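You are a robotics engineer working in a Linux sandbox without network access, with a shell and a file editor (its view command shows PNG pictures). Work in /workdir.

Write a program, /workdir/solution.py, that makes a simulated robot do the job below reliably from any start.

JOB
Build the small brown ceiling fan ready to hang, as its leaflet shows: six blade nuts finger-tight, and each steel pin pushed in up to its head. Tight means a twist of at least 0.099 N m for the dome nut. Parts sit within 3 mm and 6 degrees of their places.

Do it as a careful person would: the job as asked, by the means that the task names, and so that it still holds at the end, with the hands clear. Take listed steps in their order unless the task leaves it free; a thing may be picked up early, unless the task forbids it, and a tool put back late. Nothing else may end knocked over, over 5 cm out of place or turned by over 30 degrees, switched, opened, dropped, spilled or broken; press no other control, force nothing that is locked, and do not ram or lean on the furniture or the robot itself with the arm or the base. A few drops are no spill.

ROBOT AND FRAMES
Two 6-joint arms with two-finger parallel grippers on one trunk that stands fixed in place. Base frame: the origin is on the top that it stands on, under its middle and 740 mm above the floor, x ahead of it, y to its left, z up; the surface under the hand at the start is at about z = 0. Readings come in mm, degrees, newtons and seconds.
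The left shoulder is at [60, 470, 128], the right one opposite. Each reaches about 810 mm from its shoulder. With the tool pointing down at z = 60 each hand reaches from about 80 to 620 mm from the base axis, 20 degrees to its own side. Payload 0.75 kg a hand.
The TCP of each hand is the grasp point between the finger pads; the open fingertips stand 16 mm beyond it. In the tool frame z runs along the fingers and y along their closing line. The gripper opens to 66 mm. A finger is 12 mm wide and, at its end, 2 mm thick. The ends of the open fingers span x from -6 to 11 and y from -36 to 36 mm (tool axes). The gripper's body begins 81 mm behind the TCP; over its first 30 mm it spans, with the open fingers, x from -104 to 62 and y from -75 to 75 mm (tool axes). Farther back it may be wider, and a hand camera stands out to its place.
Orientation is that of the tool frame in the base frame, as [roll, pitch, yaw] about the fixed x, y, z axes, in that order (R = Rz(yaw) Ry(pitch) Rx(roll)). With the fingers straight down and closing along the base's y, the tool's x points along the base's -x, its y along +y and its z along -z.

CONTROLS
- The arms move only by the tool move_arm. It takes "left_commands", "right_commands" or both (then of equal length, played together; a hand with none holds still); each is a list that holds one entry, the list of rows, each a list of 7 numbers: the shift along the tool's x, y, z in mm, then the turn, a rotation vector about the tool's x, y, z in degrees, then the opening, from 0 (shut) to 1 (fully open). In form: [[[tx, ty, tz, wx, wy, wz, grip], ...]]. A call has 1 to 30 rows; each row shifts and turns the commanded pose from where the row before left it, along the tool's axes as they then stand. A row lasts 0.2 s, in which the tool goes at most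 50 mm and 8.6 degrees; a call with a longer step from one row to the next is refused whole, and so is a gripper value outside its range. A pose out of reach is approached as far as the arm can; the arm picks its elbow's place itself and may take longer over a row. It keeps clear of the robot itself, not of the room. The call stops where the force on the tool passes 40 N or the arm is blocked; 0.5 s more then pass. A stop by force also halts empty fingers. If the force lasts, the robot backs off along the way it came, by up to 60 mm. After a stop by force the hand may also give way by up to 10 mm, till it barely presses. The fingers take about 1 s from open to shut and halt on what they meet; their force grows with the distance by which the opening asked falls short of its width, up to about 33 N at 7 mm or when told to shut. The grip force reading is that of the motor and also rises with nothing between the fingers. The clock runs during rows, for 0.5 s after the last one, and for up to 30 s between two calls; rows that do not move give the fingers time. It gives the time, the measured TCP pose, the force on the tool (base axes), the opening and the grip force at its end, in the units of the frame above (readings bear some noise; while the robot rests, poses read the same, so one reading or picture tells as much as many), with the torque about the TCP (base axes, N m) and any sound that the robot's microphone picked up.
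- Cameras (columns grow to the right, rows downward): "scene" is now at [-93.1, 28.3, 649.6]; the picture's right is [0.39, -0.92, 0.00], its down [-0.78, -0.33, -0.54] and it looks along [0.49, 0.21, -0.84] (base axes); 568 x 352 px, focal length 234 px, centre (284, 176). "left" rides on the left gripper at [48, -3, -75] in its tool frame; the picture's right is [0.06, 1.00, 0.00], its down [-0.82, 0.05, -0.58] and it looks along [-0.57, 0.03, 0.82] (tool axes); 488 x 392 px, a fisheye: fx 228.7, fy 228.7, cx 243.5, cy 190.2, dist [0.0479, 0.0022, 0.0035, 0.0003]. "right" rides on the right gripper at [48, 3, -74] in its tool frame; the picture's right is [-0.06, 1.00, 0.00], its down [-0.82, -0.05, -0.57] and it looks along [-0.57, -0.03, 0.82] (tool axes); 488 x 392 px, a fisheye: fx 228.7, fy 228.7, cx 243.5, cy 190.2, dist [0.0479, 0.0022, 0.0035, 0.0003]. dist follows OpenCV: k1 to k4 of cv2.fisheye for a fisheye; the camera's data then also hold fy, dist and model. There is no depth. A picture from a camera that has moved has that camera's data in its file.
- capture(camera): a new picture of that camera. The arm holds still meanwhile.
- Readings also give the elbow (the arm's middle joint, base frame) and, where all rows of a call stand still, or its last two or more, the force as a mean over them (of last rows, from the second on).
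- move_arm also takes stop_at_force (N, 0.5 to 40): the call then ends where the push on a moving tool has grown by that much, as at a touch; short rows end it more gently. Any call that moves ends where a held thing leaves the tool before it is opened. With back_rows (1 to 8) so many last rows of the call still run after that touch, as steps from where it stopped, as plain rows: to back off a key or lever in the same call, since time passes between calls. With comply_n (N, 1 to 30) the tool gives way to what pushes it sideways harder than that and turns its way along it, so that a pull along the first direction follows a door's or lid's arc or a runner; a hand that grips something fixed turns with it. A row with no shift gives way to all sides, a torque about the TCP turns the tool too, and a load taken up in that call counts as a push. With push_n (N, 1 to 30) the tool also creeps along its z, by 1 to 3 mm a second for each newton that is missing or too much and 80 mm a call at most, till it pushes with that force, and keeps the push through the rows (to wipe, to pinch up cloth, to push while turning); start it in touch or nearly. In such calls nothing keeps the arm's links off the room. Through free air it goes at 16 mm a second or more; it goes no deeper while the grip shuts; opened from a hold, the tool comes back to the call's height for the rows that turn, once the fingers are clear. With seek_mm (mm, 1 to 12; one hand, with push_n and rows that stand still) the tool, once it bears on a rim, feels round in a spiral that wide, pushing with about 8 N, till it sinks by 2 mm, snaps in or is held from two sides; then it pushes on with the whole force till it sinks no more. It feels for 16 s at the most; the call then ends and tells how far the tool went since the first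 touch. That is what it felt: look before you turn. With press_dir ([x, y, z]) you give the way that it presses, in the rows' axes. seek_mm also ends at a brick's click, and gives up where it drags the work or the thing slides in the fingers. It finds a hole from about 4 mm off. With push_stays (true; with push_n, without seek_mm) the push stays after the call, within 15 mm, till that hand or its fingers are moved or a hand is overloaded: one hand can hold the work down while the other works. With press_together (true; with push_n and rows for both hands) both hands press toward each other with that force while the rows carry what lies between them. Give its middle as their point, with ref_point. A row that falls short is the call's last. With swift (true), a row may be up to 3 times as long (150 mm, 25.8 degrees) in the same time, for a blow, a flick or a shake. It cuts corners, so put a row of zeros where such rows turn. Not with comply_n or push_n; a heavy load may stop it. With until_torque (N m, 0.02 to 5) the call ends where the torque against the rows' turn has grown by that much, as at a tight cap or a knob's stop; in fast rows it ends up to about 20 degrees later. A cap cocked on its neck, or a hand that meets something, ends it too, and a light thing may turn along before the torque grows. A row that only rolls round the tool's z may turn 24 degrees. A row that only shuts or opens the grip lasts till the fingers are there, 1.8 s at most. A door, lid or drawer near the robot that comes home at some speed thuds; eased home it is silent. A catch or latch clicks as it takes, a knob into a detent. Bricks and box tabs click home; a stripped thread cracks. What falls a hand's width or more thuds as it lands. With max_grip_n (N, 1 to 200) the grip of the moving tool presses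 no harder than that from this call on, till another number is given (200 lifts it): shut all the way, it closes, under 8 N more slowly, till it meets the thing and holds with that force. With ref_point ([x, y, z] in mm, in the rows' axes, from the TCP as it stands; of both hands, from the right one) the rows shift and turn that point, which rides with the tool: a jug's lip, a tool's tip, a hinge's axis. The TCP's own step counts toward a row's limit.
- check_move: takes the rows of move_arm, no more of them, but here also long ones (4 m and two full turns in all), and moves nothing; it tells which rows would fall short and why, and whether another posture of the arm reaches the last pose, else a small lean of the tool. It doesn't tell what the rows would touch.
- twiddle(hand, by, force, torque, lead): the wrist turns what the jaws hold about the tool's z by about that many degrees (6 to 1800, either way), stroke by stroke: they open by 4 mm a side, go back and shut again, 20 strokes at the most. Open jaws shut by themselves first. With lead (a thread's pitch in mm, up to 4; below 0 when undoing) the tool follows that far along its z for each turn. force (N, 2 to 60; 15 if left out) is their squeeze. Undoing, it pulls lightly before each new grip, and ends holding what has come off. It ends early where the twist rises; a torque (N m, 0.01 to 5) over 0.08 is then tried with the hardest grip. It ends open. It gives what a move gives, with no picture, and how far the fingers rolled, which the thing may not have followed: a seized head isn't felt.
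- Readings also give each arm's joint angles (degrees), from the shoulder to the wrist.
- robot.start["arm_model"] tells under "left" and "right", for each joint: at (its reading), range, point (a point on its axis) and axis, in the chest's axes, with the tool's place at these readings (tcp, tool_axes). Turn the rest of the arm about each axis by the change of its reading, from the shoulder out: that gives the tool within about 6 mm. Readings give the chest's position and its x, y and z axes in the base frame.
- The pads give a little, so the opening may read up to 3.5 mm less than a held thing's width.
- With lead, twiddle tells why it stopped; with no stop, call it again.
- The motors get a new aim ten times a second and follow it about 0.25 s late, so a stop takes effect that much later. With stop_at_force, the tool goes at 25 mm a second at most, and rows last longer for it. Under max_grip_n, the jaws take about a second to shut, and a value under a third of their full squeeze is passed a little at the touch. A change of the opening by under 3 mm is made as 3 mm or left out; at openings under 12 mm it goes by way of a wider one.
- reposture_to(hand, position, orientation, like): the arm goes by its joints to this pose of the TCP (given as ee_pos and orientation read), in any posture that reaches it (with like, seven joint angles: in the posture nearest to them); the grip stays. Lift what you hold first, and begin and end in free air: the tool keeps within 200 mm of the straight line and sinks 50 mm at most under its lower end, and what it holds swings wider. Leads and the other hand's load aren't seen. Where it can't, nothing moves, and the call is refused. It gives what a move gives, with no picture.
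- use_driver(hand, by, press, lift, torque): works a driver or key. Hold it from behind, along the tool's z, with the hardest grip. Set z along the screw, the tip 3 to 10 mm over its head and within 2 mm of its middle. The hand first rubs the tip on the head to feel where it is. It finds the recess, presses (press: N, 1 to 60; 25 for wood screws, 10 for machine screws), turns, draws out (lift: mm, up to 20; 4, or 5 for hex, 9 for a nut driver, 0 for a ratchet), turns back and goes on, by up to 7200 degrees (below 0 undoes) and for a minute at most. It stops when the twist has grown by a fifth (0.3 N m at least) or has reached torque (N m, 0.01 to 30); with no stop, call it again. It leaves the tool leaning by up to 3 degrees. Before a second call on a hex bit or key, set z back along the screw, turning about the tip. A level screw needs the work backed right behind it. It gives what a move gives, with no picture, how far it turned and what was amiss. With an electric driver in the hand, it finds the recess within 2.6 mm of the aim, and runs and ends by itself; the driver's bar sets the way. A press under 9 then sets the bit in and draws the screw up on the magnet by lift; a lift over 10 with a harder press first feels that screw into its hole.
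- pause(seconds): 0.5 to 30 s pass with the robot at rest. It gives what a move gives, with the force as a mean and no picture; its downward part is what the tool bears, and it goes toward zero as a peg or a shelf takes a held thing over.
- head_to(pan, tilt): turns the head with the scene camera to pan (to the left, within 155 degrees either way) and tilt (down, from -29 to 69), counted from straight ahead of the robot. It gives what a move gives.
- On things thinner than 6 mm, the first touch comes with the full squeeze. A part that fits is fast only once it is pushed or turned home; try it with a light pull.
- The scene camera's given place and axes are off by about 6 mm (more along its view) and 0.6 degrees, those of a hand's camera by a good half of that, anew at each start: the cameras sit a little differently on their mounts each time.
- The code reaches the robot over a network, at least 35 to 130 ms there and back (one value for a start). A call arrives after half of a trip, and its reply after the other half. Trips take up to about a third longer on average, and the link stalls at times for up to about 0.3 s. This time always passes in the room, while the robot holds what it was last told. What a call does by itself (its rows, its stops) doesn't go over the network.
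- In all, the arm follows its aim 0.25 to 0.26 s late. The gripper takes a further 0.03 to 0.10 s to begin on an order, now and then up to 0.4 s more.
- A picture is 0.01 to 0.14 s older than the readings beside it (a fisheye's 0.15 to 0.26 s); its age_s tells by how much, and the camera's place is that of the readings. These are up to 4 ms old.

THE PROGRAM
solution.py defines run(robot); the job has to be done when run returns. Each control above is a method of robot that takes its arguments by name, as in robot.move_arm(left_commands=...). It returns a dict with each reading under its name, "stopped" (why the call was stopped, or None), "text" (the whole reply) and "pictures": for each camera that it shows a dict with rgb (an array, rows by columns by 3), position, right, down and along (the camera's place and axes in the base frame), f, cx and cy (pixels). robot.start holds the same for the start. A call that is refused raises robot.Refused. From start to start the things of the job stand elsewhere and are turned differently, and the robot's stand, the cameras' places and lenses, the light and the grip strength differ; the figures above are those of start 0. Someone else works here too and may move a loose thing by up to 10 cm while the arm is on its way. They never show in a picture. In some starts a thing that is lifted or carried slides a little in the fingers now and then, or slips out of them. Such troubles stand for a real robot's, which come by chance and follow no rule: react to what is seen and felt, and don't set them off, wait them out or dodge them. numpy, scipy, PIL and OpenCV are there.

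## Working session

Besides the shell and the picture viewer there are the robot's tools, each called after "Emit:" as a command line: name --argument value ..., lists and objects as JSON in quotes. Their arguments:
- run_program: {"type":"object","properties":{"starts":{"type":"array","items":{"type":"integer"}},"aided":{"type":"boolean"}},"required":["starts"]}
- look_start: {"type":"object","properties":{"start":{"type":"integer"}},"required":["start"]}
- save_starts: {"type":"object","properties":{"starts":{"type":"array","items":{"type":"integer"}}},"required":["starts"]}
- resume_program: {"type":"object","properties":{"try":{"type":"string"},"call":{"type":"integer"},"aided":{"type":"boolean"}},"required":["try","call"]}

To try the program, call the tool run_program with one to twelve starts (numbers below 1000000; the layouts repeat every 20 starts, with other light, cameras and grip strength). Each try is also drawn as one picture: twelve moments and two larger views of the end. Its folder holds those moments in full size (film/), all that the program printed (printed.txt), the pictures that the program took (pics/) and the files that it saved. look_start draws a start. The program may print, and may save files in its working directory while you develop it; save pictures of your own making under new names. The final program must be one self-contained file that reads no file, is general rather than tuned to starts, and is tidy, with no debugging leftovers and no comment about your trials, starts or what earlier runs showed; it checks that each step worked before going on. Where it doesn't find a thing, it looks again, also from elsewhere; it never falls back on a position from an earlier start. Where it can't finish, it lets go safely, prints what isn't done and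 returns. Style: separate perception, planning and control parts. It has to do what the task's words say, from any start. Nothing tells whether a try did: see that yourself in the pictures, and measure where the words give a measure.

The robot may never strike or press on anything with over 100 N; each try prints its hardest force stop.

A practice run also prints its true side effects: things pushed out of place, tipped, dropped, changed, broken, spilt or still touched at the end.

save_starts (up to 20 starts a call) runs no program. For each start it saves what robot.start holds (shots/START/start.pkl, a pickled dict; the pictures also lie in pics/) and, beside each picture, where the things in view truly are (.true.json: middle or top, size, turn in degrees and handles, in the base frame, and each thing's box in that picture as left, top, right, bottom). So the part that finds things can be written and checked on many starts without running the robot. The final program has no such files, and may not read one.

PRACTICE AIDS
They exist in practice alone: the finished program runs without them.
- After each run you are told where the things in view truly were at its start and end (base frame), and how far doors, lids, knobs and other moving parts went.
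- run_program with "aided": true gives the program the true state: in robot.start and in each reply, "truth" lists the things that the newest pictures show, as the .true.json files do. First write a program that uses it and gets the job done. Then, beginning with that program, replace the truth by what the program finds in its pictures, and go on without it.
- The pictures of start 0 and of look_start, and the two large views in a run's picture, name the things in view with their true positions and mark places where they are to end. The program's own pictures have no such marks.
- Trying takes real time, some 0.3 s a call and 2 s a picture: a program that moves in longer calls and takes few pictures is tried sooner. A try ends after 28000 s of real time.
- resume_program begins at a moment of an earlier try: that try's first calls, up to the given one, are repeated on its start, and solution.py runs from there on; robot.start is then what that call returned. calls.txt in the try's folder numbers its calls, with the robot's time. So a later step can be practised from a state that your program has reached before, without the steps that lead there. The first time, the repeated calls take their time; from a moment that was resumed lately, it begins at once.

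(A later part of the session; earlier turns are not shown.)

```bash
cd /workdir && cat src/h_control.py src/i_survey.py src/j_handling.py
```

```text
# ======================================================================================
# Control of one arm
# ======================================================================================

class Arm:
    """Moves an arm by its calibrated pose, and takes its pictures.

    Friction holds each joint until its aim is some way ahead of it. The arm keeps that lead in its commands,
    on the side toward which the joint is to go. A joint at rest breaks loose with a jerk, so it is given a short
    run before it has to stop exactly.
    """

    LEAD, RUN, SCATTER = np.array([0.14, 0.58, 0.35, 0.14, 0.18, 0.12]), 0.5, 0.11
    WRIST_STIFFNESS = 0.135

    def __init__(self, robot, side):
        self.robot, self.side = robot, side
        self.chain = Chain(robot.start, side)
        picture = robot.start["pictures"][side]
        self.calibration = Calibration(self.chain, inv(read_pose(robot.start, side)) @ given_pose(picture))
        self.planner = Planner(self.calibration)
        self.tint = View(picture, given_pose(picture)).table_colour()
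        self.grip, self.hold = 1.0, None
        self.note(robot.start)
        self.aim, self.home = self.q.copy(), self.q.copy()

    def note(self, reply):
        self.reply = reply
        joints = self.chain.angles(reply[self.side + "_joint angles"])
        self.q = self.chain.solve(read_pose(reply, self.side), joints)
        if self.q is None:
            self.q = joints
        self.width = reply[self.side + "_gripper_width"]

    @property
    def tool(self):
        return self.calibration.tool(self.q)

    @property
    def at_home(self):
        return np.abs(self.q - self.home).max() < 5

    def sag(self, q):
        return -0.05 * np.abs(self.chain.loads(q)) * np.eye(6)[1]

    def view_of(self, picture, q, width):
        tool = self.calibration.tool(q)
        view = View(picture, tool @ self.calibration.mount(), self.tint)
        view.mask_fingers(tool, width)
        view.shot = picture, q, width
        return view

    def look(self):
        picture = self.robot.capture(camera=self.side)["pictures"][self.side]
        q = self.chain.solve(given_pose(picture) @ inv(self.calibration.given_mount), self.q)
        if q is not None:
            self.q = q
        return self.view_of(picture, self.q, self.width)

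    def send(self, aims, rest=2, **options):
        """Command the aims in turn, one row each; tells whether the arm was stopped on the way."""
        rows, ends, last = [], [], self.chain.tool(self.aim)
        for aim in list(aims) + [aims[-1] if len(aims) else self.aim] * rest:
            goal = self.chain.tool(aim)
            step = difference(last, goal)
            n = int(max(np.linalg.norm(step[:3]) / 48, np.linalg.norm(step[3:]) / 8.4)) + 1
            parts = [blend(last, goal, k / n) for k in range(n + 1)]
            rows += [[*map(float, difference(a, b)), float(self.grip)] for a, b in zip(parts, parts[1:])]
            ends += [aim] * n
            last = goal
        for k in range(0, len(rows), 30):
            self.note(self.robot.move_arm(**{self.side + "_commands": [rows[k:k + 30]]}, **options))
            self.aim = ends[k:k + 30][-1]
            if self.reply["stopped"] or any("out of reach" in key for key in self.reply):
                self.aim = self.q.copy()
                return True
        return False

    def follow(self, path, rest=1, touching=False, **options):
        """Go through postures. Unless the hand may be touching something, a stop is a trouble."""
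        path = np.vstack([self.q, path])
        spans = np.ptp(path, axis=0)
        due, sides, aims = path[0], np.zeros(6), []
        for q in path[1:]:
            moving = (np.abs(q - due) > 0.02) & (spans > 0.12)
            sides = np.where(moving, np.sign(q - due), sides)
            if not aims:
                aims.append(due + sides * self.LEAD + self.sag(due))
            due = np.where(moving, q, due)
            aims.append(due + sides * self.LEAD + self.sag(due))
        stopped = self.send(aims, rest, **options)
        if stopped and not touching:
            raise Trouble(f"the {self.side} arm was stopped: {self.reply['stopped'] or 'out of reach'}")
        if not touching:
            trust = np.where(np.abs(self.q - due) < 1.5, 0.6 * (spans > 0.4) + 0.4 * (spans.max() > 8), 0)
            self.aim = self.aim + trust * (sides != 0) * (self.q - due)
        return stopped

    def travel(self, route):
        for a, b in zip(route, route[1:]):
            tools = [self.chain.tool(q) for q in np.linspace(a, b, 9)]
            steps = np.array([difference(A, B) for A, B in zip(tools, tools[1:])])
            rows = 8 * max(np.linalg.norm(steps[:, :3], axis=1).max() / 40,
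                           np.linalg.norm(steps[:, 3:], axis=1).max() / 7.8)
            self.follow([a + (b - a) * s for s in eased(rows)], rest=1 if b is route[-1] else 0)

    def postures(self, goal, step):
        start, q, path = self.tool, self.q, []
        for s in eased(max(distance(start, goal) / step, np.linalg.norm(difference(start, goal)[3:]) / 4)):
            q = self.calibration.solve(blend(start, goal, s), q)
            if q is None:
                raise Trouble("a pose is out of reach")
            path.append(q)
        return path

    def line(self, goal, step=12.0, **options):
        return self.follow(self.postures(goal, step), **options)

    def settle(self, goal, point, away, within=0.5, slack=0.7, tries=4):
        """Bring a point that rides with the tool to its place, always from the side away, with some slack along it."""
        weights = np.diag([1, 1, 1, 0.8, 0.8, 0.5])
        weights[:3, :3] -= slack * np.outer(unit(away), unit(away))

        def miss(q):
            T = self.calibration.tool(q)
            return weights @ np.r_[apply(goal, point) - apply(T, point), rotvec(goal[:3, :3] @ T[:3, :3].T)]

        for k in range(tries):
            error = miss(self.q)
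            if np.linalg.norm(error[:3]) < within * (1 + 0.15 * k) and np.linalg.norm(error[3:]) < 0.4 + within:
                break
            J = np.array([(error - miss(self.q + step)) / 0.01 for step in 0.01 * np.eye(6)]).T
            step = self.cheapest_step(J, error)
            outward = unit(away) @ J[:3]
            sides = np.where(np.abs(outward) > 0.3, -np.sign(outward), np.sign(step))
            start = np.where((step != 0) & (step * sides < self.RUN), step - sides * self.RUN, 0)
            self.follow([self.q + start, self.q + start, self.q + step][0 if start.any() else 2:])
        return np.linalg.norm(miss(self.q)[:3])

    def cheapest_step(self, J, error):
        """The joints' step against an error. A joint stays put if its friction would add more error than it saves."""
        best = (np.inf, None)
        for chosen in list(itertools.product((False, True), repeat=6))[1:]:
            k, step = np.array(chosen), np.zeros(6)
            step[k] = np.linalg.solve(J[:, k].T @ J[:, k] + 0.01 * np.eye(k.sum()), J[:, k].T @ error)
            cost = ((error - J @ step) ** 2).sum() + ((J[:, k] * self.SCATTER) ** 2).sum()
            best = min(best, (cost, step), key=lambda pair: pair[0])
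        return best[1]

    def relax(self):
        """Stop pressing: aim at where the arm is."""
        self.send([self.q + self.sag(self.q)], rest=0)

    def roll(self, angle, width=None, rate=24.0, rest=0, **options):
        """Turn the last joint alone, after setting the fingers. Tells whether it was stopped."""
        rows, n = [], int(abs(angle) / rate) + 1
        if width is not None:
            self.grip = width / FULL_OPENING
            rows.append([0.0] * 6 + [self.grip])
        rows += [[0.0] * 5 + [float(angle / n), self.grip]] * n + [[0.0] * 6 + [self.grip]] * rest
        self.note(self.robot.move_arm(**{self.side + "_commands": [rows]}, **options))
        self.aim = self.q.copy() if self.reply["stopped"] else self.aim + angle * np.eye(6)[5]
        return bool(self.reply["stopped"])

    @property
    def twist(self):
        """The torque with which the last joint drives, friction included, in N m."""
        return self.WRIST_STIFFNESS * (self.aim[5] - self.q[5])

    def open_to(self, width, **options):
        self.grip = float(np.clip(width / FULL_OPENING, 0, 1))
        self.send([], rest=1, **options)
        return self.width


def eased(rows):
    """Fractions of a way, one for each row, that start and end gently."""
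    n = int(np.ceil(rows))
    speeds = np.ones(max(n, 1)) if n < 4 else np.r_[0.35, 0.7, np.ones(n - 2), 0.65, 0.3]
    return np.cumsum(speeds) / speeds.sum()


# ======================================================================================
# The job: first getting to know the table and the arms
# ======================================================================================

# Yaw, lean and distance of the views of a landmark; and places of the table, from the motor, with those of their views
ROUND_THE_MOTOR = ((-40, 0, 300), (80, 0, 260), (20, 30, 290), (0, 45, 300), (-60, 30, 230), (-100, 45, 290),
                   (-140, 15, 260), (-180, 0, 240))
FROM_THE_RIGHT = ((40, 0, 300), (-40, 15, 250), (40, 30, 260), (100, 30, 280), (140, 0, 220))
OVER_THE_TABLE = ((100, 40, 220, -160, 15), (90, -70, 230, -120, 15), (0, -260, 310, -80, 30), (-130, -130, 280, -80, 15),
                  (130, -80, 240, -40, 15), (160, 50, 230, -20, 15), (150, 180, 230, -20, 15), (10, 150, 230, -20, 15),
                  (-110, 210, 260, -60, 0), (100, 270, 230, -100, 30), (40, 290, 260, 40, 30))
UNSEEN = [(Lump(brick((130, 560), (-500, 540), (0, 75)), 200), np.eye(4))]


def ranked(yaw, lean, yaws=range(-180, 180, 20), leans=(0, 15, 30, 45)):
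    """Tool attitudes in the order of their nearness to the wanted one."""
    return sorted(itertools.product(yaws, leans), key=lambda a: abs(wrap(a[0] - yaw)) + 2.5 * abs(a[1] - lean))


class Workshop:
    """The two arms and what they know of the table."""

    def __init__(self, robot):
        self.robot = robot
        self.left, self.right = Arm(robot, "left"), Arm(robot, "right")
        self.room = Room([arm.chain.shoulder for arm in (self.left, self.right)])
        self.motor, self.glances, self.lost = None, 0, []

    def move(self, arm, q, extra=()):
        """Take an arm to a posture along a free route."""
        obstacles = self.room.obstacles([arm.hold and arm.hold.thing], extra)
        width = arm.width if arm.hold else max(arm.width, arm.grip * FULL_OPENING)
        arm.travel(arm.planner.route(arm.q, q, obstacles, width, arm.hold and arm.hold.skin))

    def go_home(self, arm):
        if not arm.at_home:
            self.move(arm, arm.home)

    def look_at(self, arm, target, reach, attitudes, extra=()):
        """A picture of a place from the first attitude that can be had, or None."""
        obstacles = self.room.obstacles(extra=extra)
        for further in (0, 50, -50, 110):
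            for q in arm.planner.vantages(target, reach + further, attitudes, obstacles, arm.width):
                self.move(arm, q, extra=extra)
                return arm.look()
        return None

    def find_fingers(self, arm):
        picture = self.robot.start["pictures"][arm.side]
        for _ in range(3):
            found = fit_fingers(picture, arm.calibration.given_mount, arm.tint)
            if found.support > 0.8:
                return arm.calibration.see_fingers(found)
            arm.open_to(FULL_OPENING)
            arm.line(arm.tool @ turn(z=25))
            picture = arm.look().shot[0]

    def sight_landmark(self, arm, view, kind):
        """Improve an arm's calibration by a picture of its landmark."""
        calibration, q = arm.calibration, view.shot[1]
        found = fit(kind.mesh, [(calibration.landmark(), 2 * calibration.doubt(q))], [view], keep=3)
        if found.support > 0.55 and found.count > 120:
            calibration.see_landmark(q, view.T, found)

    def overview(self):
        """Find the motor and the boards behind the parts with the head's camera."""
        picture = self.robot.start["pictures"]["scene"]
        for pan in (10, 35, -15, None):
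            view = View(picture, given_pose(picture))
            found = detect(MOTOR, [view], [], 1)
            if found:
                self.motor = Thing(MOTOR, level(found[0].T))
                self.motor.fitted = self.motor.firm = True
                self.room.things.append(self.motor)
                return view
            if pan is not None:
                self.robot.head_to(pan=pan, tilt=55)
                picture = self.robot.capture(camera="scene")["pictures"]["scene"]
        raise Trouble("the motor is not to be seen")

    def survey(self):
        arm, room = self.left, self.room
        room.things, room.holders, room.boards = [], [], []
        scene = self.overview()
        unknown = UNSEEN + [(lump, shift(-20)) for lump, _ in find_backdrop(scene)]
        unknown += [(Lump(drum((45, -20), (45, 215)), 100), found.T) for found in detect(ROD, [scene], [self.motor], 2)]
        views = self.calibrate(arm, self.motor, ROUND_THE_MOTOR, unknown)
        self.motor.T = drilled(arm.calibration.landmark(), SPINDLE_BORES, views, (0, 120, 240))
        for x, y, reach, yaw, lean in OVER_THE_TABLE:
            views.append(self.look_at(arm, self.motor.T[:3, 3] + (x, y, 0), reach, ranked(yaw, lean), unknown))
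        views = [view for view in views if view]
        for kind, count in KIT.items():
            if kind.paint != BROWN and not room.boards:
                room.boards = find_backdrop(self.trued(scene))
            self.admit(kind, detect(kind, views, room.things, count, fixtures=room.fixtures + room.boards))
        for kind, count in KIT.items():
            while len(room.loose(kind)) < count and self.search(kind):
                pass
        return views

    def trued(self, view):
        """The head's view, with its pose set right by the things that are known."""
        whole = sum((t.kind.mesh.at(t.T) for t in self.room.things), Mesh())
        error = fit(whole, [(np.eye(4), spread([6, 6, 12, 1, 1, 1], view.T, np.eye(4)))], [view])
        view.T = inv(error.T) @ view.T
        return view

    def calibrate(self, arm, landmark, sides, unknown):
        """Find an arm's errors by looking at a thing from several sides. Gives the views."""
        self.find_fingers(arm)
        arm.calibration.anchor, views = landmark.T, []
        target = apply(landmark.T, landmark.kind.core.mean(0))
        for yaw, lean, reach in sides:
            view = self.look_at(arm, target, reach, ranked(yaw, lean), unknown)
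            if view:
                self.sight_landmark(arm, view, landmark.kind)
                views.append(view)
        if len(arm.calibration.sightings) < 0.6 * len(sides):
            raise Trouble(f"the {arm.side} hand's camera does not make out the {landmark.kind.name}")
        return [arm.view_of(*view.shot) for view in views]

    def call_right_arm(self):
        """Calibrate the right arm on the blade that lies nearest to it, or else on the motor."""
        arm, calibration = self.right, self.right.calibration
        self.go_home(self.left)
        if not calibration.sightings:
            landmark = min(self.room.loose(BLADE) + [self.motor], key=lambda t: t.T[1, 3])
            try:
                self.calibrate(arm, landmark, FROM_THE_RIGHT, UNSEEN)
            except Trouble:
                calibration.sightings.clear()
                raise
            calibration.base = landmark.T @ inv(calibration.landmark()) @ calibration.base

    def search(self, kind, near=None):
        """Look for a part that is missing: first round the place where it was, then all over the table."""
        middle, room, views = self.motor.T[:3, 3], self.room, []
        spots = [middle + (x, y, 0) for x, y, *_ in OVER_THE_TABLE]
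        if near is not None:
            spots = [near * (1, 1, 0)] * 2 + sorted(spots, key=lambda spot: np.linalg.norm(spot - near))
        for spot in spots:
            self.glances += 1
            view = self.look_at(self.left, spot, 270, ranked(137.5 * self.glances, 15), UNSEEN)
            views += [view] if view else []
            if view and len(views) > 1:
                found = detect(kind, views[-4:], room.things, 1, around(spot, 140), room.fixtures + room.boards)
                if found:
                    return self.admit(kind, found)
        return []

    def admit(self, kind, results):
        things = [Thing(kind, found.T) for found in results]
        self.room.things += things
        self.room.holders += [lump for found in results for lump in found.holder]
        return things


# ======================================================================================
# Control: taking, carrying and leaving parts under the eye of the hand's camera
# ======================================================================================

PADS = shift(4, 0, 8)


class Missing(Trouble):
    """A part is not where it was thought to be."""

    def __init__(self, thing):
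        super().__init__(f"the {thing.kind.name} is not where it was")
        self.thing = thing


class Hold:
    """A part in the fingers: its pose in the tool's axes with the doubt about it, and the opening that it makes."""

    def __init__(self, thing, grasp, seen, width):
        self.thing, self.grasp, self.width = thing, grasp, width
        slid = difference(PADS, seen @ grasp.T @ PADS) * (1, 0, 1, 0, 1, 0)
        self.T = nudged(PADS, slid) @ inv(PADS) @ inv(grasp.T)
        self.pivot = 0.3 if thing.kind is NUT else 1.0
        self.C = spread([0.8, 0.5, 0.8, 0.8, 2.5 * self.pivot, 3 if thing.kind is ROD else 1], PADS, self.T)

    @property
    def skin(self):
        return apply(self.T, self.thing.kind.skin)


def fit_near_or_far(mesh, T, near, far, view, blockers=None):
    """A fit within the near covariance, unless one within the far covariance is clearly better."""
    found = fit(mesh, [(T, near)], [view], blockers)
    if found.support < 0.8:
        other = fit(mesh, [(T, far)], [view], blockers, keep=3)
        if other.score > found.score + 0.07 and other.count > 0.75 * found.count:
            return other
    return found


def convincing(found, kind):
    return found.support > 0.55 * kind.clarity and found.count > 20


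class Handling(Workshop):
    """Moves parts about."""

    def go_to(self, arm, tool):
        q = arm.planner.posture(tool)
        if q is None:
            raise Trouble("a pose is out of reach")
        self.move(arm, q)

    def see_loose(self, thing, view, doubt=2.5):
        """Fit a resting part near where it is thought to be."""
        round_ = not thing.kind.period and abs(thing.T[2, 2]) > 0.99
        guesses = [on_table(thing.T, doubt, 0.1 if round_ else 4)]
        found = fit(thing.kind.mesh, guesses, [view], blockers_of(self.room.others(thing)))
        if not convincing(found, thing.kind) or found.support + 0.5 * found.contrast < 0.75 * thing.kind.clarity:
            raise Missing(thing)
        thing.T = found.T

    def see_held(self, arm, view):
        hold, tool = arm.hold, arm.tool
        self.feel_held(arm)
        near = hold.C + spread([0.3, 0.05, 0.3, 0.1, hold.pivot, 0.1], PADS, hold.T)
        far = hold.C + spread([3, 0.3, 4, 0.5, 7, 1], PADS, hold.T)
        blockers = blockers_of(self.room.others(hold.thing))
        found = fit_near_or_far(hold.thing.kind.mesh, tool @ hold.T, near, far, view, blockers)
        if found.support > 0.45 * hold.thing.kind.clarity:
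            hold.T, hold.C = inv(tool) @ found.T, found.C
        hold.thing.T = tool @ hold.T

    @staticmethod
    def feel_held(arm):
        hold = arm.hold
        hold.thing.T = arm.tool @ hold.T
        if arm.width < hold.width - min(3.0, 0.5 * hold.width):
            raise Missing(hold.thing)

    def see_fan(self, view):
        """Follow the fan over the table. Gives the motor's pose as it seems here, with the arm's own errors."""
        firm, motor = [t for t in self.room.things if t.firm], self.motor.T
        error = spread([0.5] * 3 + [0.15] * 3, view.T, motor)
        near, far = (error + spread([s, s, 0, 0, 0, s]) for s in (1.2, 5))
        mesh = sum((t.kind.mesh.at(inv(motor) @ t.T) for t in firm), Mesh())
        found = fit_near_or_far(mesh, motor, near, far, view, blockers_of(self.room.others(*firm)))
        if not convincing(found, MOTOR) or found.count < 60:
            return motor
        change = level(found.T) @ inv(motor)
        for thing in self.room.things:
            if thing.fitted:
                thing.T = change @ thing.T
        return found.T

    def see_host(self, host, view):
        """The pose of a part of the fan as it seems here."""
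        guess = self.see_fan(view) @ inv(self.motor.T) @ host.T
        if host.firm:
            return guess
        C = host.play + spread([0.7] * 3 + [0.15] * 3, view.T, guess)
        found = fit(host.kind.mesh, [(guess, C)], [view], blockers_of(self.room.others(host)))
        return found.T if convincing(found, host.kind) else guess

    def take(self, arm, thing, stance):
        """Grasp a part. A resting one is sighted from close by first, and lifted afterwards."""
        grasp, turning, before = stance.grasp, inv(thing.T) @ stance.T, thing.T
        arm.grip = grasp.opening / FULL_OPENING
        self.go_to(arm, stance.tool @ shift(z=-APPROACH))
        if not thing.fitted:
            self.see_loose(thing, arm.look())
            if np.linalg.norm(apply(thing.T, grasp.point) - apply(before, grasp.point)) > 7:
                raise Trouble(f"the {thing.kind.name} has moved")
        tool = thing.T @ turning @ grasp.T
        arm.line(tool @ shift(z=-APPROACH / 2), 9, rest=0)
        arm.line(tool @ shift(z=-4), 7)
        arm.settle(tool @ shift(z=-4), (0, 0, 12), -tool[:3, 2], 0.6)
        arm.line(arm.tool @ shift(z=difference(arm.tool, tool)[2]), 3, touching=True)
        width = arm.open_to(0, max_grip_n=SQUEEZE.get(thing.kind, 200))
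        if not max(grasp.width - 3.5, 0.3 * grasp.width) < width < grasp.width + 1:
            arm.open_to(grasp.opening)
            raise Missing(thing)
        thing.T = thing.T @ turning
        arm.hold = Hold(thing, grasp, inv(arm.tool) @ thing.T, width)
        if not thing.fitted:
            arm.line(moved(arm.tool, stance.way), 8)
            self.see_held(arm, arm.look())

    def put(self, arm, stance):
        """Lay the held part on the table."""
        thing = arm.hold.thing
        self.go_to(arm, moved(stance.T, stance.way) @ inv(arm.hold.T))
        self.see_held(arm, arm.look())
        arm.line(moved(stance.T, 0.3 * stance.way) @ inv(arm.hold.T), 8, rest=0)
        arm.line(moved(stance.T, 5 * EZ) @ inv(arm.hold.T), 4)
        self.advance(arm, stance.T, EZ, -1)
        self.let_go(arm)
        thing.T = moved(stance.T, (thing.T - stance.T)[:3, 3] * (1, 1, 0))
        self.see_loose(thing, arm.look())

    def align(self, arm, host, seat, peek):
        """Hold the part at an offset from its seat, as pictures show the two. Gives the host's pose."""
        def tool(T):
            return T @ pose(peek) @ seat @ inv(arm.hold.T)

        self.go_to(arm, tool(host.T))
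        for _ in range(3):
            view = arm.look()
            self.see_held(arm, view)
            seen = self.see_host(host, view)
            step = difference(arm.tool, tool(seen))
            if np.linalg.norm(step[:3]) < 6 and np.linalg.norm(step[3:]) < 4:
                break
            arm.line(tool(seen))
        return seen

    @staticmethod
    def poise(arm, goal, way, point, within=0.5):
        """Stop the held part short of its place by that way, with a point of it exactly in line."""
        tool = moved(goal, way) @ inv(arm.hold.T)
        arm.line(moved(tool, 6 * unit(way)), 9, rest=0)
        arm.line(tool, 4)
        arm.settle(tool, apply(arm.hold.T, point), way, within)

    def advance(self, arm, goal, way, short, **options):
        """Go straight on against a way till the held part is that short of its place. Gives the distance left."""
        def left():
            return ((arm.tool @ arm.hold.T)[:3, 3] - goal[:3, 3]) @ way

        arm.line(moved(arm.tool, way * (short - left())), 3 if left() - short < 40 else 7, touching=True, **options)
        self.feel_held(arm)
        return left()

    def driven_off(self, arm, host, seen, way):
        """How far a held pin has pushed its host along, instead of going into it."""
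        pushed = spread([0.3, 5, 0.7, 1, 0.2, 2], seen, seen) + spread([0.3] * 3 + [0.1] * 3, arm.tool, seen)
        found = fit(host.kind.mesh, [(seen, pushed)], [arm.look()], blockers_of(self.room.others(host)))
        return (seen - found.T)[:3, 3] @ way if convincing(found, host.kind) else 0.0

    def insert(self, arm, joint, host, seat):
        """Slide the held part onto its seat. Where it does not go in, back off and aim anew."""
        way = host.T[:3, :3] @ joint.way
        across = unit(np.cross(way, arm.tool[:3, 1]))
        for a, b in ((0, 0), (0, 0), (1.3, 0), (-1.3, 0), (0, 1.3), (0, -1.3)):
            seen = self.align(arm, host, seat, joint.peek)
            goal = moved(seen @ seat, a * across + b * np.cross(way, across))
            self.poise(arm, goal, (joint.depth + 4) * way, joint.tip)
            for short in (joint.depth - 8, -2.5):
                left = self.advance(arm, goal, way, short)
                if joint.kind is PIN:
                    left += self.driven_off(arm, host, seen, way)
                else:
                    self.see_held(arm, arm.look())
                    left = (apply(arm.hold.thing.T, joint.tip) - apply(goal, joint.tip)) @ way
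                if left > short + (4.5 if short > 0 else 7):
                    break
            else:
                return
            arm.relax()
            self.advance(arm, goal, way, joint.peek @ joint.way)
        raise Trouble(f"the {joint.kind.name} does not go in")

    @staticmethod
    def let_go(arm):
        hold = arm.hold
        hold.thing.T = arm.tool @ hold.T
        arm.relax()
        arm.hold = None
        arm.open_to(hold.grasp.opening)
        arm.line(arm.tool @ shift(z=-APPROACH), 8)

    def withdraw(self, arm):
        """After a trouble, take the hand out from among the parts by the freest straight way."""
        if arm.hold:
            arm.open_to(0)
            try:
                self.feel_held(arm)
            except Missing:
                self.forget(arm.hold.thing)
                arm.hold = None
        obstacles, tool = self.room.obstacles([arm.hold and arm.hold.thing]), arm.tool
        load = arm.hold and arm.hold.skin

        def room(way):
            postures = [arm.planner.posture(moved(tool, s * way)) for s in (0.25, 0.5, 1)]
            return sum(-99 if q is None else arm.planner.gap(q, obstacles, arm.width, load) for q in postures)

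        arm.relax()
        ways = [APPROACH * unit(way) for way in (EZ, -tool[:3, 2], EZ - tool[:3, 2])] + [0 * EZ]
        arm.line(moved(tool, max(ways[::-1], key=room)), 6, touching=True)

    def forget(self, thing):
        if thing in self.room.things:
            self.room.things.remove(thing)
            self.lost.append(thing)
```

```bash
cd /workdir && cat dev/harness.py dev/dbg.py dev/why.py dev/t_dry.py dev/x_survey.py tools/build.sh tools/dbg.sh
```

```text
# ---------------- development harness (not part of the final program) ----------------
import pickle as _pk, time as _tm, os as _os, traceback as _tb
np.set_printoptions(precision=2, suppress=True, linewidth=200)
_G = globals()
import builtins as _bi
_LOG = [None]
def print(*a, **k):
    k.pop('flush', None)
    _bi.print(*a, **k, file=_LOG[0], flush=True)
class _P(_pk.Pickler):
    def persistent_id(s, o):
        if isinstance(o, Kind): return ('g', [k for k, v in _G.items() if v is o][0])
        if isinstance(o, type) and _G.get(o.__name__) is o and o.__module__ == Kind.__module__: return ('g', o.__name__)
        if isinstance(o, (Recorder, Replayer)): return ('robot', 0)
    def reducer_override(s, o):
        if not isinstance(o, type) and type(o).__module__ == Kind.__module__ and _G.get(type(o).__name__) is type(o):
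            d = dict(o.__dict__)
            return object.__new__, (type(o),), d
        return NotImplemented
def _load(f, robot):
    class U(_pk.Unpickler):
        def persistent_load(s, p):
            if p[0] == 'lump': return [v for k, v in RESTS.items() if k.name == p[1]][0][p[2]][2][0]
            return robot if p[0] == 'robot' else _G[p[1]]
    return U(open(f, 'rb')).load()
def _strip(r):
    r = dict(r)
    if r.get('pictures'): r['pictures'] = {c: {k: v for k, v in p.items() if k != 'rgb'} for c, p in r['pictures'].items()}
    return r
class Recorder:
    live = True
    def __init__(s, robot, n=0):
        s.r, s.start, s.Refused, s.n, s.log, s.wall = robot, robot.start, robot.Refused, n, {}, {}
        s.log['start'] = robot.start; s.truth = robot.start.get('truth'); s.t = 0
    def __getattr__(s, name):
        def call(**k):
            t = _tm.time()
            try: r = getattr(s.r, name)(**k)
            except s.Refused as e:
                print('REFUSED', name, e); raise
            s.n += 1; s.log[s.n] = (name, k, _strip(r)); s.wall[name] = s.wall.get(name, 0) + _tm.time() - t
            s.truth = r.get('truth', s.truth); s.t = r.get('t', s.t)
            extra = [l for l in r.get('text', '').split('\n') if not l.startswith(('t:', 'left_', 'right_', 'chest', 'head pan', 'truth', 'left joints allow', 'right joints allow'))]
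            if extra and name != 'capture': print('   #%d %s:' % (s.n, name), ' | '.join(extra)[:600])
            return r
        return call
    def save(s): _pk.dump(s.log, open('log.pkl', 'wb'))
class Replayer:
    live = False
    class Refused(Exception): pass
    def __init__(s, folder, n=0):
        s.f, s.n, s.log = folder, n, _pk.load(open(folder + '/log.pkl', 'rb')); s.start = s.log['start']; s.truth = None; s.t = 0; s.wall = {}
    def reply(s, n):
        r = dict(s.log[n][2])
        if r.get('pictures'):
            import glob
            caps = [k for k in s.log if k != 'start' and s.log[k][2].get('pictures')]
            files = [f for f in sorted(glob.glob(s.f + '/pics/*.png'), key=lambda f: int(f.split('/')[-1].split('_')[0])) if '/000_' not in f]
            f = files[len(files) - len(caps) + caps.index(n)]
            r['pictures'] = {c: {**p, 'rgb': cv2.imread(f)[..., ::-1].copy()} for c, p in r['pictures'].items()}
        return r
    def __getattr__(s, name):
        def call(**k):
            if s.n + 1 not in s.log or s.log[s.n + 1][0] != name: raise EOFError('replay diverges at %d: %s' % (s.n + 1, name))
            s.n += 1; r = s.reply(s.n); s.truth = r.get('truth', s.truth); s.t = r.get('t', s.t)
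            return r
        return call
    def save(s): pass
def checkpoint(job, name):
    R = job.robot
    print('== %s  call %d  t %.0f  cpu %.0f  wall' % (name, R.n, R.t, _tm.process_time()), {k: round(v) for k, v in R.wall.items()}, flush=True)
    if R.live: _P(open('ck_%03d.pkl' % R.n, 'wb')).dump(job); R.save()
    _sheets(R)
_fit0, _SHOTS, _ROBOT, TRACE = fit, [], [None], [True]
def fit(mesh, guesses, views, blockers=None, keep=2):
    import sys
    r = _fit0(mesh, guesses, views, blockers, keep)
    who = sys._getframe(1).f_code.co_name
    if who == 'fit_near_or_far': who = sys._getframe(2).f_code.co_name + ('+far' if keep == 3 else '')
    if TRACE[0] and len(views) == 1 and hasattr(views[0], 'shot') and who not in ('detect', 'sight_landmark'):
        v, n = views[0], _ROBOT[0].n if _ROBOT[0] else 0
        g = guesses[0][0]; tool = v.T @ inv(_MOUNT[0]); p = tool @ shift(0, 0, 12)
        d = difference(p, r.T @ inv(g) @ p)
        text = '%s s%.2f n%d c%.2f' % (who, r.support, r.count, r.contrast)
        print('   #%d %s  moved(tool axes) %s' % (n, text, d))
        if not _SHOTS or _SHOTS[-1][0] is not v.rgb: _SHOTS.append([v.rgb, n, [], []])
        o = Outline(v, mesh, r.T, np.zeros((0, 3, 3)) if blockers is None else blockers, 1500)
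        _SHOTS[-1][2].append(v.project(apply(r.T, o.local))); _SHOTS[-1][3].append(text)
    return r
_MOUNT = [pose((48, -3, -75), Rotation.from_matrix(np.array([[0.06, 1, 0], [-0.82, 0.05, -0.58], [-0.57, 0.03, 0.82]]).T).as_matrix())]
def _sheets(R, out='.'):
    while _SHOTS:
        part = _SHOTS[:12]; del _SHOTS[:12]; M = np.zeros((520 * -(-len(part) // 4), 2000, 3), np.uint8)
        for k, (rgb, n, pts, texts) in enumerate(part):
            s = 1.9; A = np.array([[-s, 0, 250 + s * 243], [0, -s, 260 + s * 125]])
            im = cv2.warpAffine(rgb[..., ::-1].copy(), A, (500, 520), flags=cv2.INTER_CUBIC)
            for j, (P, t) in enumerate(zip(pts, texts)):
                col = [(0, 255, 0), (255, 255, 0), (255, 0, 255), (0, 0, 255)][j % 4]
                for p in P @ A[:, :2].T + A[:, 2]: cv2.circle(im, tuple(p.round().astype(int)), 0, col, -1)
                cv2.putText(im, '#%d %s' % (n, t), (3, 14 + 15 * j), 0, .45, col)
            M[k // 4 * 520:k // 4 * 520 + 520, k % 4 * 500:k % 4 * 500 + 500] = im
        cv2.imwrite('%s/dbg_%03d.jpg' % (out, part[0][1]), M, [1, 92])
def truth(job, name=None, low=-99):
    T = job.robot.truth or []
    for t in T:
        if (name is None or name in t['name']) and (t['centre'][2] > low): print('     truth', t['name'], t['centre'], 'yaw', t['yaw'], 'tilt', t['tilt'])
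def state(arm, text=''):
    r = arm.reply; s = arm.side
    print('   @%d %s tool %s width %.1f gripF %.1f F %s Tq %s lag %s' % (_ROBOT[0].n, text, arm.tool[:3, 3], arm.width, r[s + '_grip_force'], r[s + '_wrist_force'], r[s + '_torque'], arm.aim - arm.q))
_settle0 = Arm.settle
def _settle(self, *a, **k):
    n = _ROBOT[0].n if _ROBOT[0] else 0; r = _settle0(self, *a, **k)
    if _ROBOT[0]: print('   settle %d calls -> %.2f' % (_ROBOT[0].n - n, r))
    return r
Arm.settle = _settle
_follow0, _FOL = Arm.follow, []
def _follow(self, path, rest=1, touching=False, **k):
    q0 = self.q.copy(); r = _follow0(self, path, rest, touching, **k)
    if not touching and rest and self.robot.live:
        h = self.hold; _FOL.append((self.side, q0, np.array(path), self.q.copy(), self._sent.copy(), h and h.thing.kind.name, h and h.T.copy()))
    return r
_send0 = Arm.send
def _send(self, *a, **k):
    r = _send0(self, *a, **k); self._sent = self.aim.copy(); return r
Arm.follow, Arm.send = _follow, _send
RESUME = None
def run(robot):
    R = _ROBOT[0] = Recorder(robot, RESUME[1] if RESUME else 0); _LOG[0] = open('log.txt', 'w')
    try:
        job = None
        if RESUME: job = _load('/workdir/runs/%s/ck_%03d.pkl' % RESUME, R); job.__class__ = Assembly
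        experiment(R, job)
    except Exception: print(_tb.format_exc()); _bi.print(_tb.format_exc()[-300:])
    finally: _sheets(R); R.save(); _pk.dump(_FOL, open('follow.pkl', 'wb')); print('maxrss', __import__('resource').getrusage(0).ru_maxrss // 1024, 'calls', R.n, 't', R.t, 'cpu', round(_tm.process_time()), {k: round(v) for k, v in R.wall.items()})
_detect0 = detect
def detect(kind, *a, **k):
    r = _detect0(kind, *a, **k)
    if _LOG[0]: print('detect', kind.name, ' '.join('(%d,%d)m%.2f' % (*apply(f.T, kind.middle)[:2], f.merit) for f in r))
    return r
import sys,pickle,time,glob,json,os;sys.path[:0]=['/workdir/dev']
exec(compile(''.join(open(f).read() for f in sorted(glob.glob('/workdir/src/*.py'))),'/workdir/dev/sol.py','exec'))
open('/workdir/dev/sol.py','w').write(''.join(open(f).read() for f in sorted(glob.glob('/workdir/src/*.py'))))
np.set_printoptions(precision=2,suppress=True,linewidth=200)
NOB=np.zeros((0,3,3))
def draw(view,items=(),s=2,size=None,centre=None,mask=False,text=''):
    H,W=view.rgb.shape[:2];g=-1 if view.dist is not None else 1
    m=view.size/2 if centre is None else view.project(np.array(centre,float));w,h=(W,H) if size is None else (size,size)
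    A=np.array([[g*s,0,s*w/2-g*s*m[0]],[0,g*s,s*h/2-g*s*m[1]]],float);src=view.rgb[...,::-1].copy()
    if mask: src[cv2.morphologyEx(view.free,cv2.MORPH_GRADIENT,np.ones((2,2)))>0]=(255,0,255)
    im=cv2.warpAffine(src,A,(int(w*s),int(h*s)),flags=cv2.INTER_CUBIC)
    for it in items:
        o=Outline(view,it[0],it[1],it[3] if len(it)>3 else NOB,2000)
        for p in view.project(apply(it[1],o.local))@A[:,:2].T+A[:,2]: cv2.circle(im,tuple(p.round().astype(int)),0,it[2] if len(it)>2 else (0,255,0),-1)
    cv2.putText(im,str(text),(3,14),0,.45,(0,255,255));return im
def sheet(ims,cols,out='/workdir/view/a.png'):
    h=max(i.shape[0] for i in ims);w=max(i.shape[1] for i in ims);M=np.zeros((h*-(-len(ims)//cols),w*cols,3),np.uint8)
    for k,i in enumerate(ims): M[k//cols*h:k//cols*h+i.shape[0],k%cols*w:k%cols*w+i.shape[1]]=i
    cv2.imwrite(out,M)
def start(s): return pickle.load(open(f'/workdir/shots/{s}/start.pkl','rb'))
def readpose(r,side): return pose(r[side+'_ee_pos'],Rotation.from_euler('xyz',r[side+'_orientation'],degrees=True).as_matrix())
exec(open('/workdir/dev/harness.py').read())
def ck(run,n=None):
    f=glob.glob(f'/workdir/runs/{run}*')[0] if '_' not in run else f'/workdir/runs/{run}'
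    p=sorted(glob.glob(f+'/ck_*.pkl'),key=lambda p:int(p.split('_')[-1][:-4]))[-1] if n is None else f+'/ck_%03d.pkl'%n
    return _load(p,Replayer(f,int(p.split('_')[-1][:-4])))
def views_of(run,job,upto=None):
    R=Replayer(f'/workdir/runs/{run}'); out=[]
    last=dict(R.start)
    for n in R.log:
        if n!='start': last.update({k:v for k,v in R.log[n][2].items() if 'joint' in k or 'width' in k})
        if n!='start' and R.log[n][0]=='capture' and (upto is None or n<=upto):
            r=R.reply(n); side=R.log[n][1]['camera']
            if side=='scene': continue
            arm=getattr(job,side); pic=r['pictures'][side]; q=arm.chain.solve(given_pose(pic)@inv(arm.calibration.given_mount),arm.chain.angles(last[side+'_joint angles']))
            v=arm.view_of(pic,q,last[side+'_gripper_width']); v.n=n; v.truth=r.get('truth'); v.tool=arm.calibration.tool(q); out.append(v)
    return out
def true_things(run):
    R=Replayer(f'/workdir/runs/{run}'); T={}
    for n in R.log:
        for t in (R.log[n] if n=='start' else R.log[n][2]).get('truth') or []: T[t['name']+str(t['centre'])]=t
    return list(T.values())
def culprit(planner,room,tool,width,without,load=None):
    q=planner.posture(tool)
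    if q is None: return 'unreach'
    out=[]
    items=[('fix',[p]) for p in room.fixtures]+[('board',[p]) for p in room.boards]+[('holder',[p]) for p in room.holders]+[(t.kind.name,lumps_of([t])) for t in room.others(*without)]
    for n,l in items:
        g=planner.gap(q,Obstacles(l),width,load,table=False)
        if g<0: out.append('%s %.1f'%(n,g))
    return ','.join(out) or 'ok'
def why(planner,room,t,place,grasps=None):
    for g in grasps or GRASPS[t.kind]:
        pts,m=hand_skin(g.opening); load=apply(inv(g.T),t.kind.skin); res=[]
        for a in np.arange(0,360,place.period or 45):
            T=place.T@turn(z=a); tool=T@g.T
            if tool[2,2]>0 or place.way is None and abs(angle_between(tool[:3,1],EZ)-90)>8: continue
            way=LIFT*EZ if place.way is None else place.way
            low=(apply(tool,pts)[:,2]-m).min()
            res.append('h%.0f: '%heading(tool[:3,2])+('table %.1f'%low if low<-1.5 else '|'.join([culprit(planner,room,tool,g.opening,[t]),culprit(planner,room,tool@shift(z=-APPROACH),g.opening,[t]),culprit(planner,room,moved(tool,0.1*way),g.width,[t],load if place.way is None else None),culprit(planner,room,moved(tool,way),g.width,[t],load)])))
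        print(t.kind.name,g.point,'lean %.0f'%angle_between(g.T[:3,2],-EZ),res)
exec(open('/workdir/dev/dbg.py').read())
exec(open('/workdir/dev/why.py').read())
import builtins; print=builtins.print
def lean(T): return angle_between(T[:3,2],-EZ)
class Dry(Assembly):
    def move(s,arm,q,extra=()):
        obstacles = s.room.obstacles([arm.hold and arm.hold.thing], extra)
        arm.width=arm.hold.width if arm.hold else arm.grip*66
        r=arm.planner.route(arm.q,q,obstacles,arm.width,arm.hold and arm.hold.skin); arm.q=q
    def take(s,arm,thing,stance):
        g=stance.grasp; arm.grip=g.opening/66; s.go_to(arm,stance.tool@shift(z=-APPROACH)); thing.T=stance.T
        arm.hold=Hold(thing,g,inv(g.T),g.width); arm.q=arm.planner.posture(moved(stance.tool,stance.way))
        s.out.append('%s:%s(%d,%d)l%d/h%d c%.1f'%(arm.side[0],thing.kind.name[:4],*thing.middle[:2],lean(stance.tool),heading(-stance.tool[:3,0]),stance.cost+g.cost))
    def put(s,arm,stance):
        s.go_to(arm,moved(stance.tool,stance.way)); arm.hold.thing.T=stance.T; s.out.append('->put(%d,%d)'%tuple(arm.hold.thing.middle[:2])); arm.hold=None
        arm.q=arm.planner.posture(stance.tool@shift(z=-APPROACH))
    def call_right_arm(s): s.go_home(s.left)
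    def find_holes(s,rod): rod.T=shift(*rod.T[:3,3])
    def mount(s,joint):
        arm,host=s.left,s.host_of(joint); seat=s.fetch(joint,host); thing=arm.hold.thing
        s.go_to(arm,host.T@pose(joint.peek)@seat@inv(arm.hold.T)); tool=host.T@seat@inv(arm.hold.T)
        s.out.append('->l%d/h%d q%s\n   '%(lean(tool),heading(-tool[:3,0]),arm.planner.posture(tool).round().astype(int)) if joint.kind is not NUT else ';')
        arm.hold=None; s.seat(joint,thing); arm.q=arm.planner.posture(tool@shift(z=-APPROACH))
        if joint.side:
            q=next(arm.planner.vantages(apply(host.T @ joint.seat, (0, 0, 12)),130,ranked(*joint.side),s.room.obstacles(),arm.grip*66)); s.move(arm,q)
    screw_on=mount
    def survey(s): pass
    def check_blade(s,j): pass
    def persist(s,step,*a,**k): return step(*a)
def dry(run,verbose=True):
    job=ck(run); job.__class__=Dry; job.out=[]; job.open_joints=[j for j,_ in BLADE_JOINTS]; t0=time.process_time()
    try: job.build(); res='OK'
    except Trouble as e: res='FAIL '+str(e)
    print(run,res,'cpu %.0f'%(time.process_time()-t0),'parks',[job.out[i-1].split('l')[0] if 0 else job.out[i-1][:6] for i,o in enumerate(job.out) if 'put' in o])
    if verbose: print('   ',' '.join(job.out))
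    return job
if __name__=='__main__':
    for s in sys.argv[2:]: dry(s if '_' in s else '024_start'+s,sys.argv[1]=='v')
def experiment(R, job):
    job = Assembly(R)
    job.survey()
    checkpoint(job, 'surveyed')
#!/bin/bash
# build.sh [extra files]: concatenates src/*.py (+extras) into solution.py ; also dev/sol.py without extras
cd /workdir; cat src/*.py > dev/sol.py; cat src/*.py "$@" > solution.py
#!/bin/bash
# dbg.sh run : repack all dbg tiles of a run to view/a.png (optional first call, count)
python - "$@" <<'P'
import sys,glob,cv2,numpy as np
d=glob.glob('/workdir/runs/%s*'%sys.argv[1])[0]; skip=int(sys.argv[2]) if len(sys.argv)>2 else 0; n=int(sys.argv[3]) if len(sys.argv)>3 else 12
T=[]
for f in sorted(glob.glob(d+'/dbg_*.jpg'),key=lambda f:int(f.split('_')[-1][:-4])):
    M=cv2.imread(f)
    T+=[t for r in range(0,M.shape[0],520) for c in range(0,2000,500) for t in [M[r:r+520,c:c+500]] if t.mean()>2]
print(len(T),'tiles'); T=T[skip:][:n]; M=np.zeros((520*-(-len(T)//4),500*min(4,len(T)),3),np.uint8)
for k,t in enumerate(T): M[k//4*520:k//4*520+520,k%4*500:k%4*500+500]=t
cv2.imwrite('/workdir/view/a.png',M)
P
```

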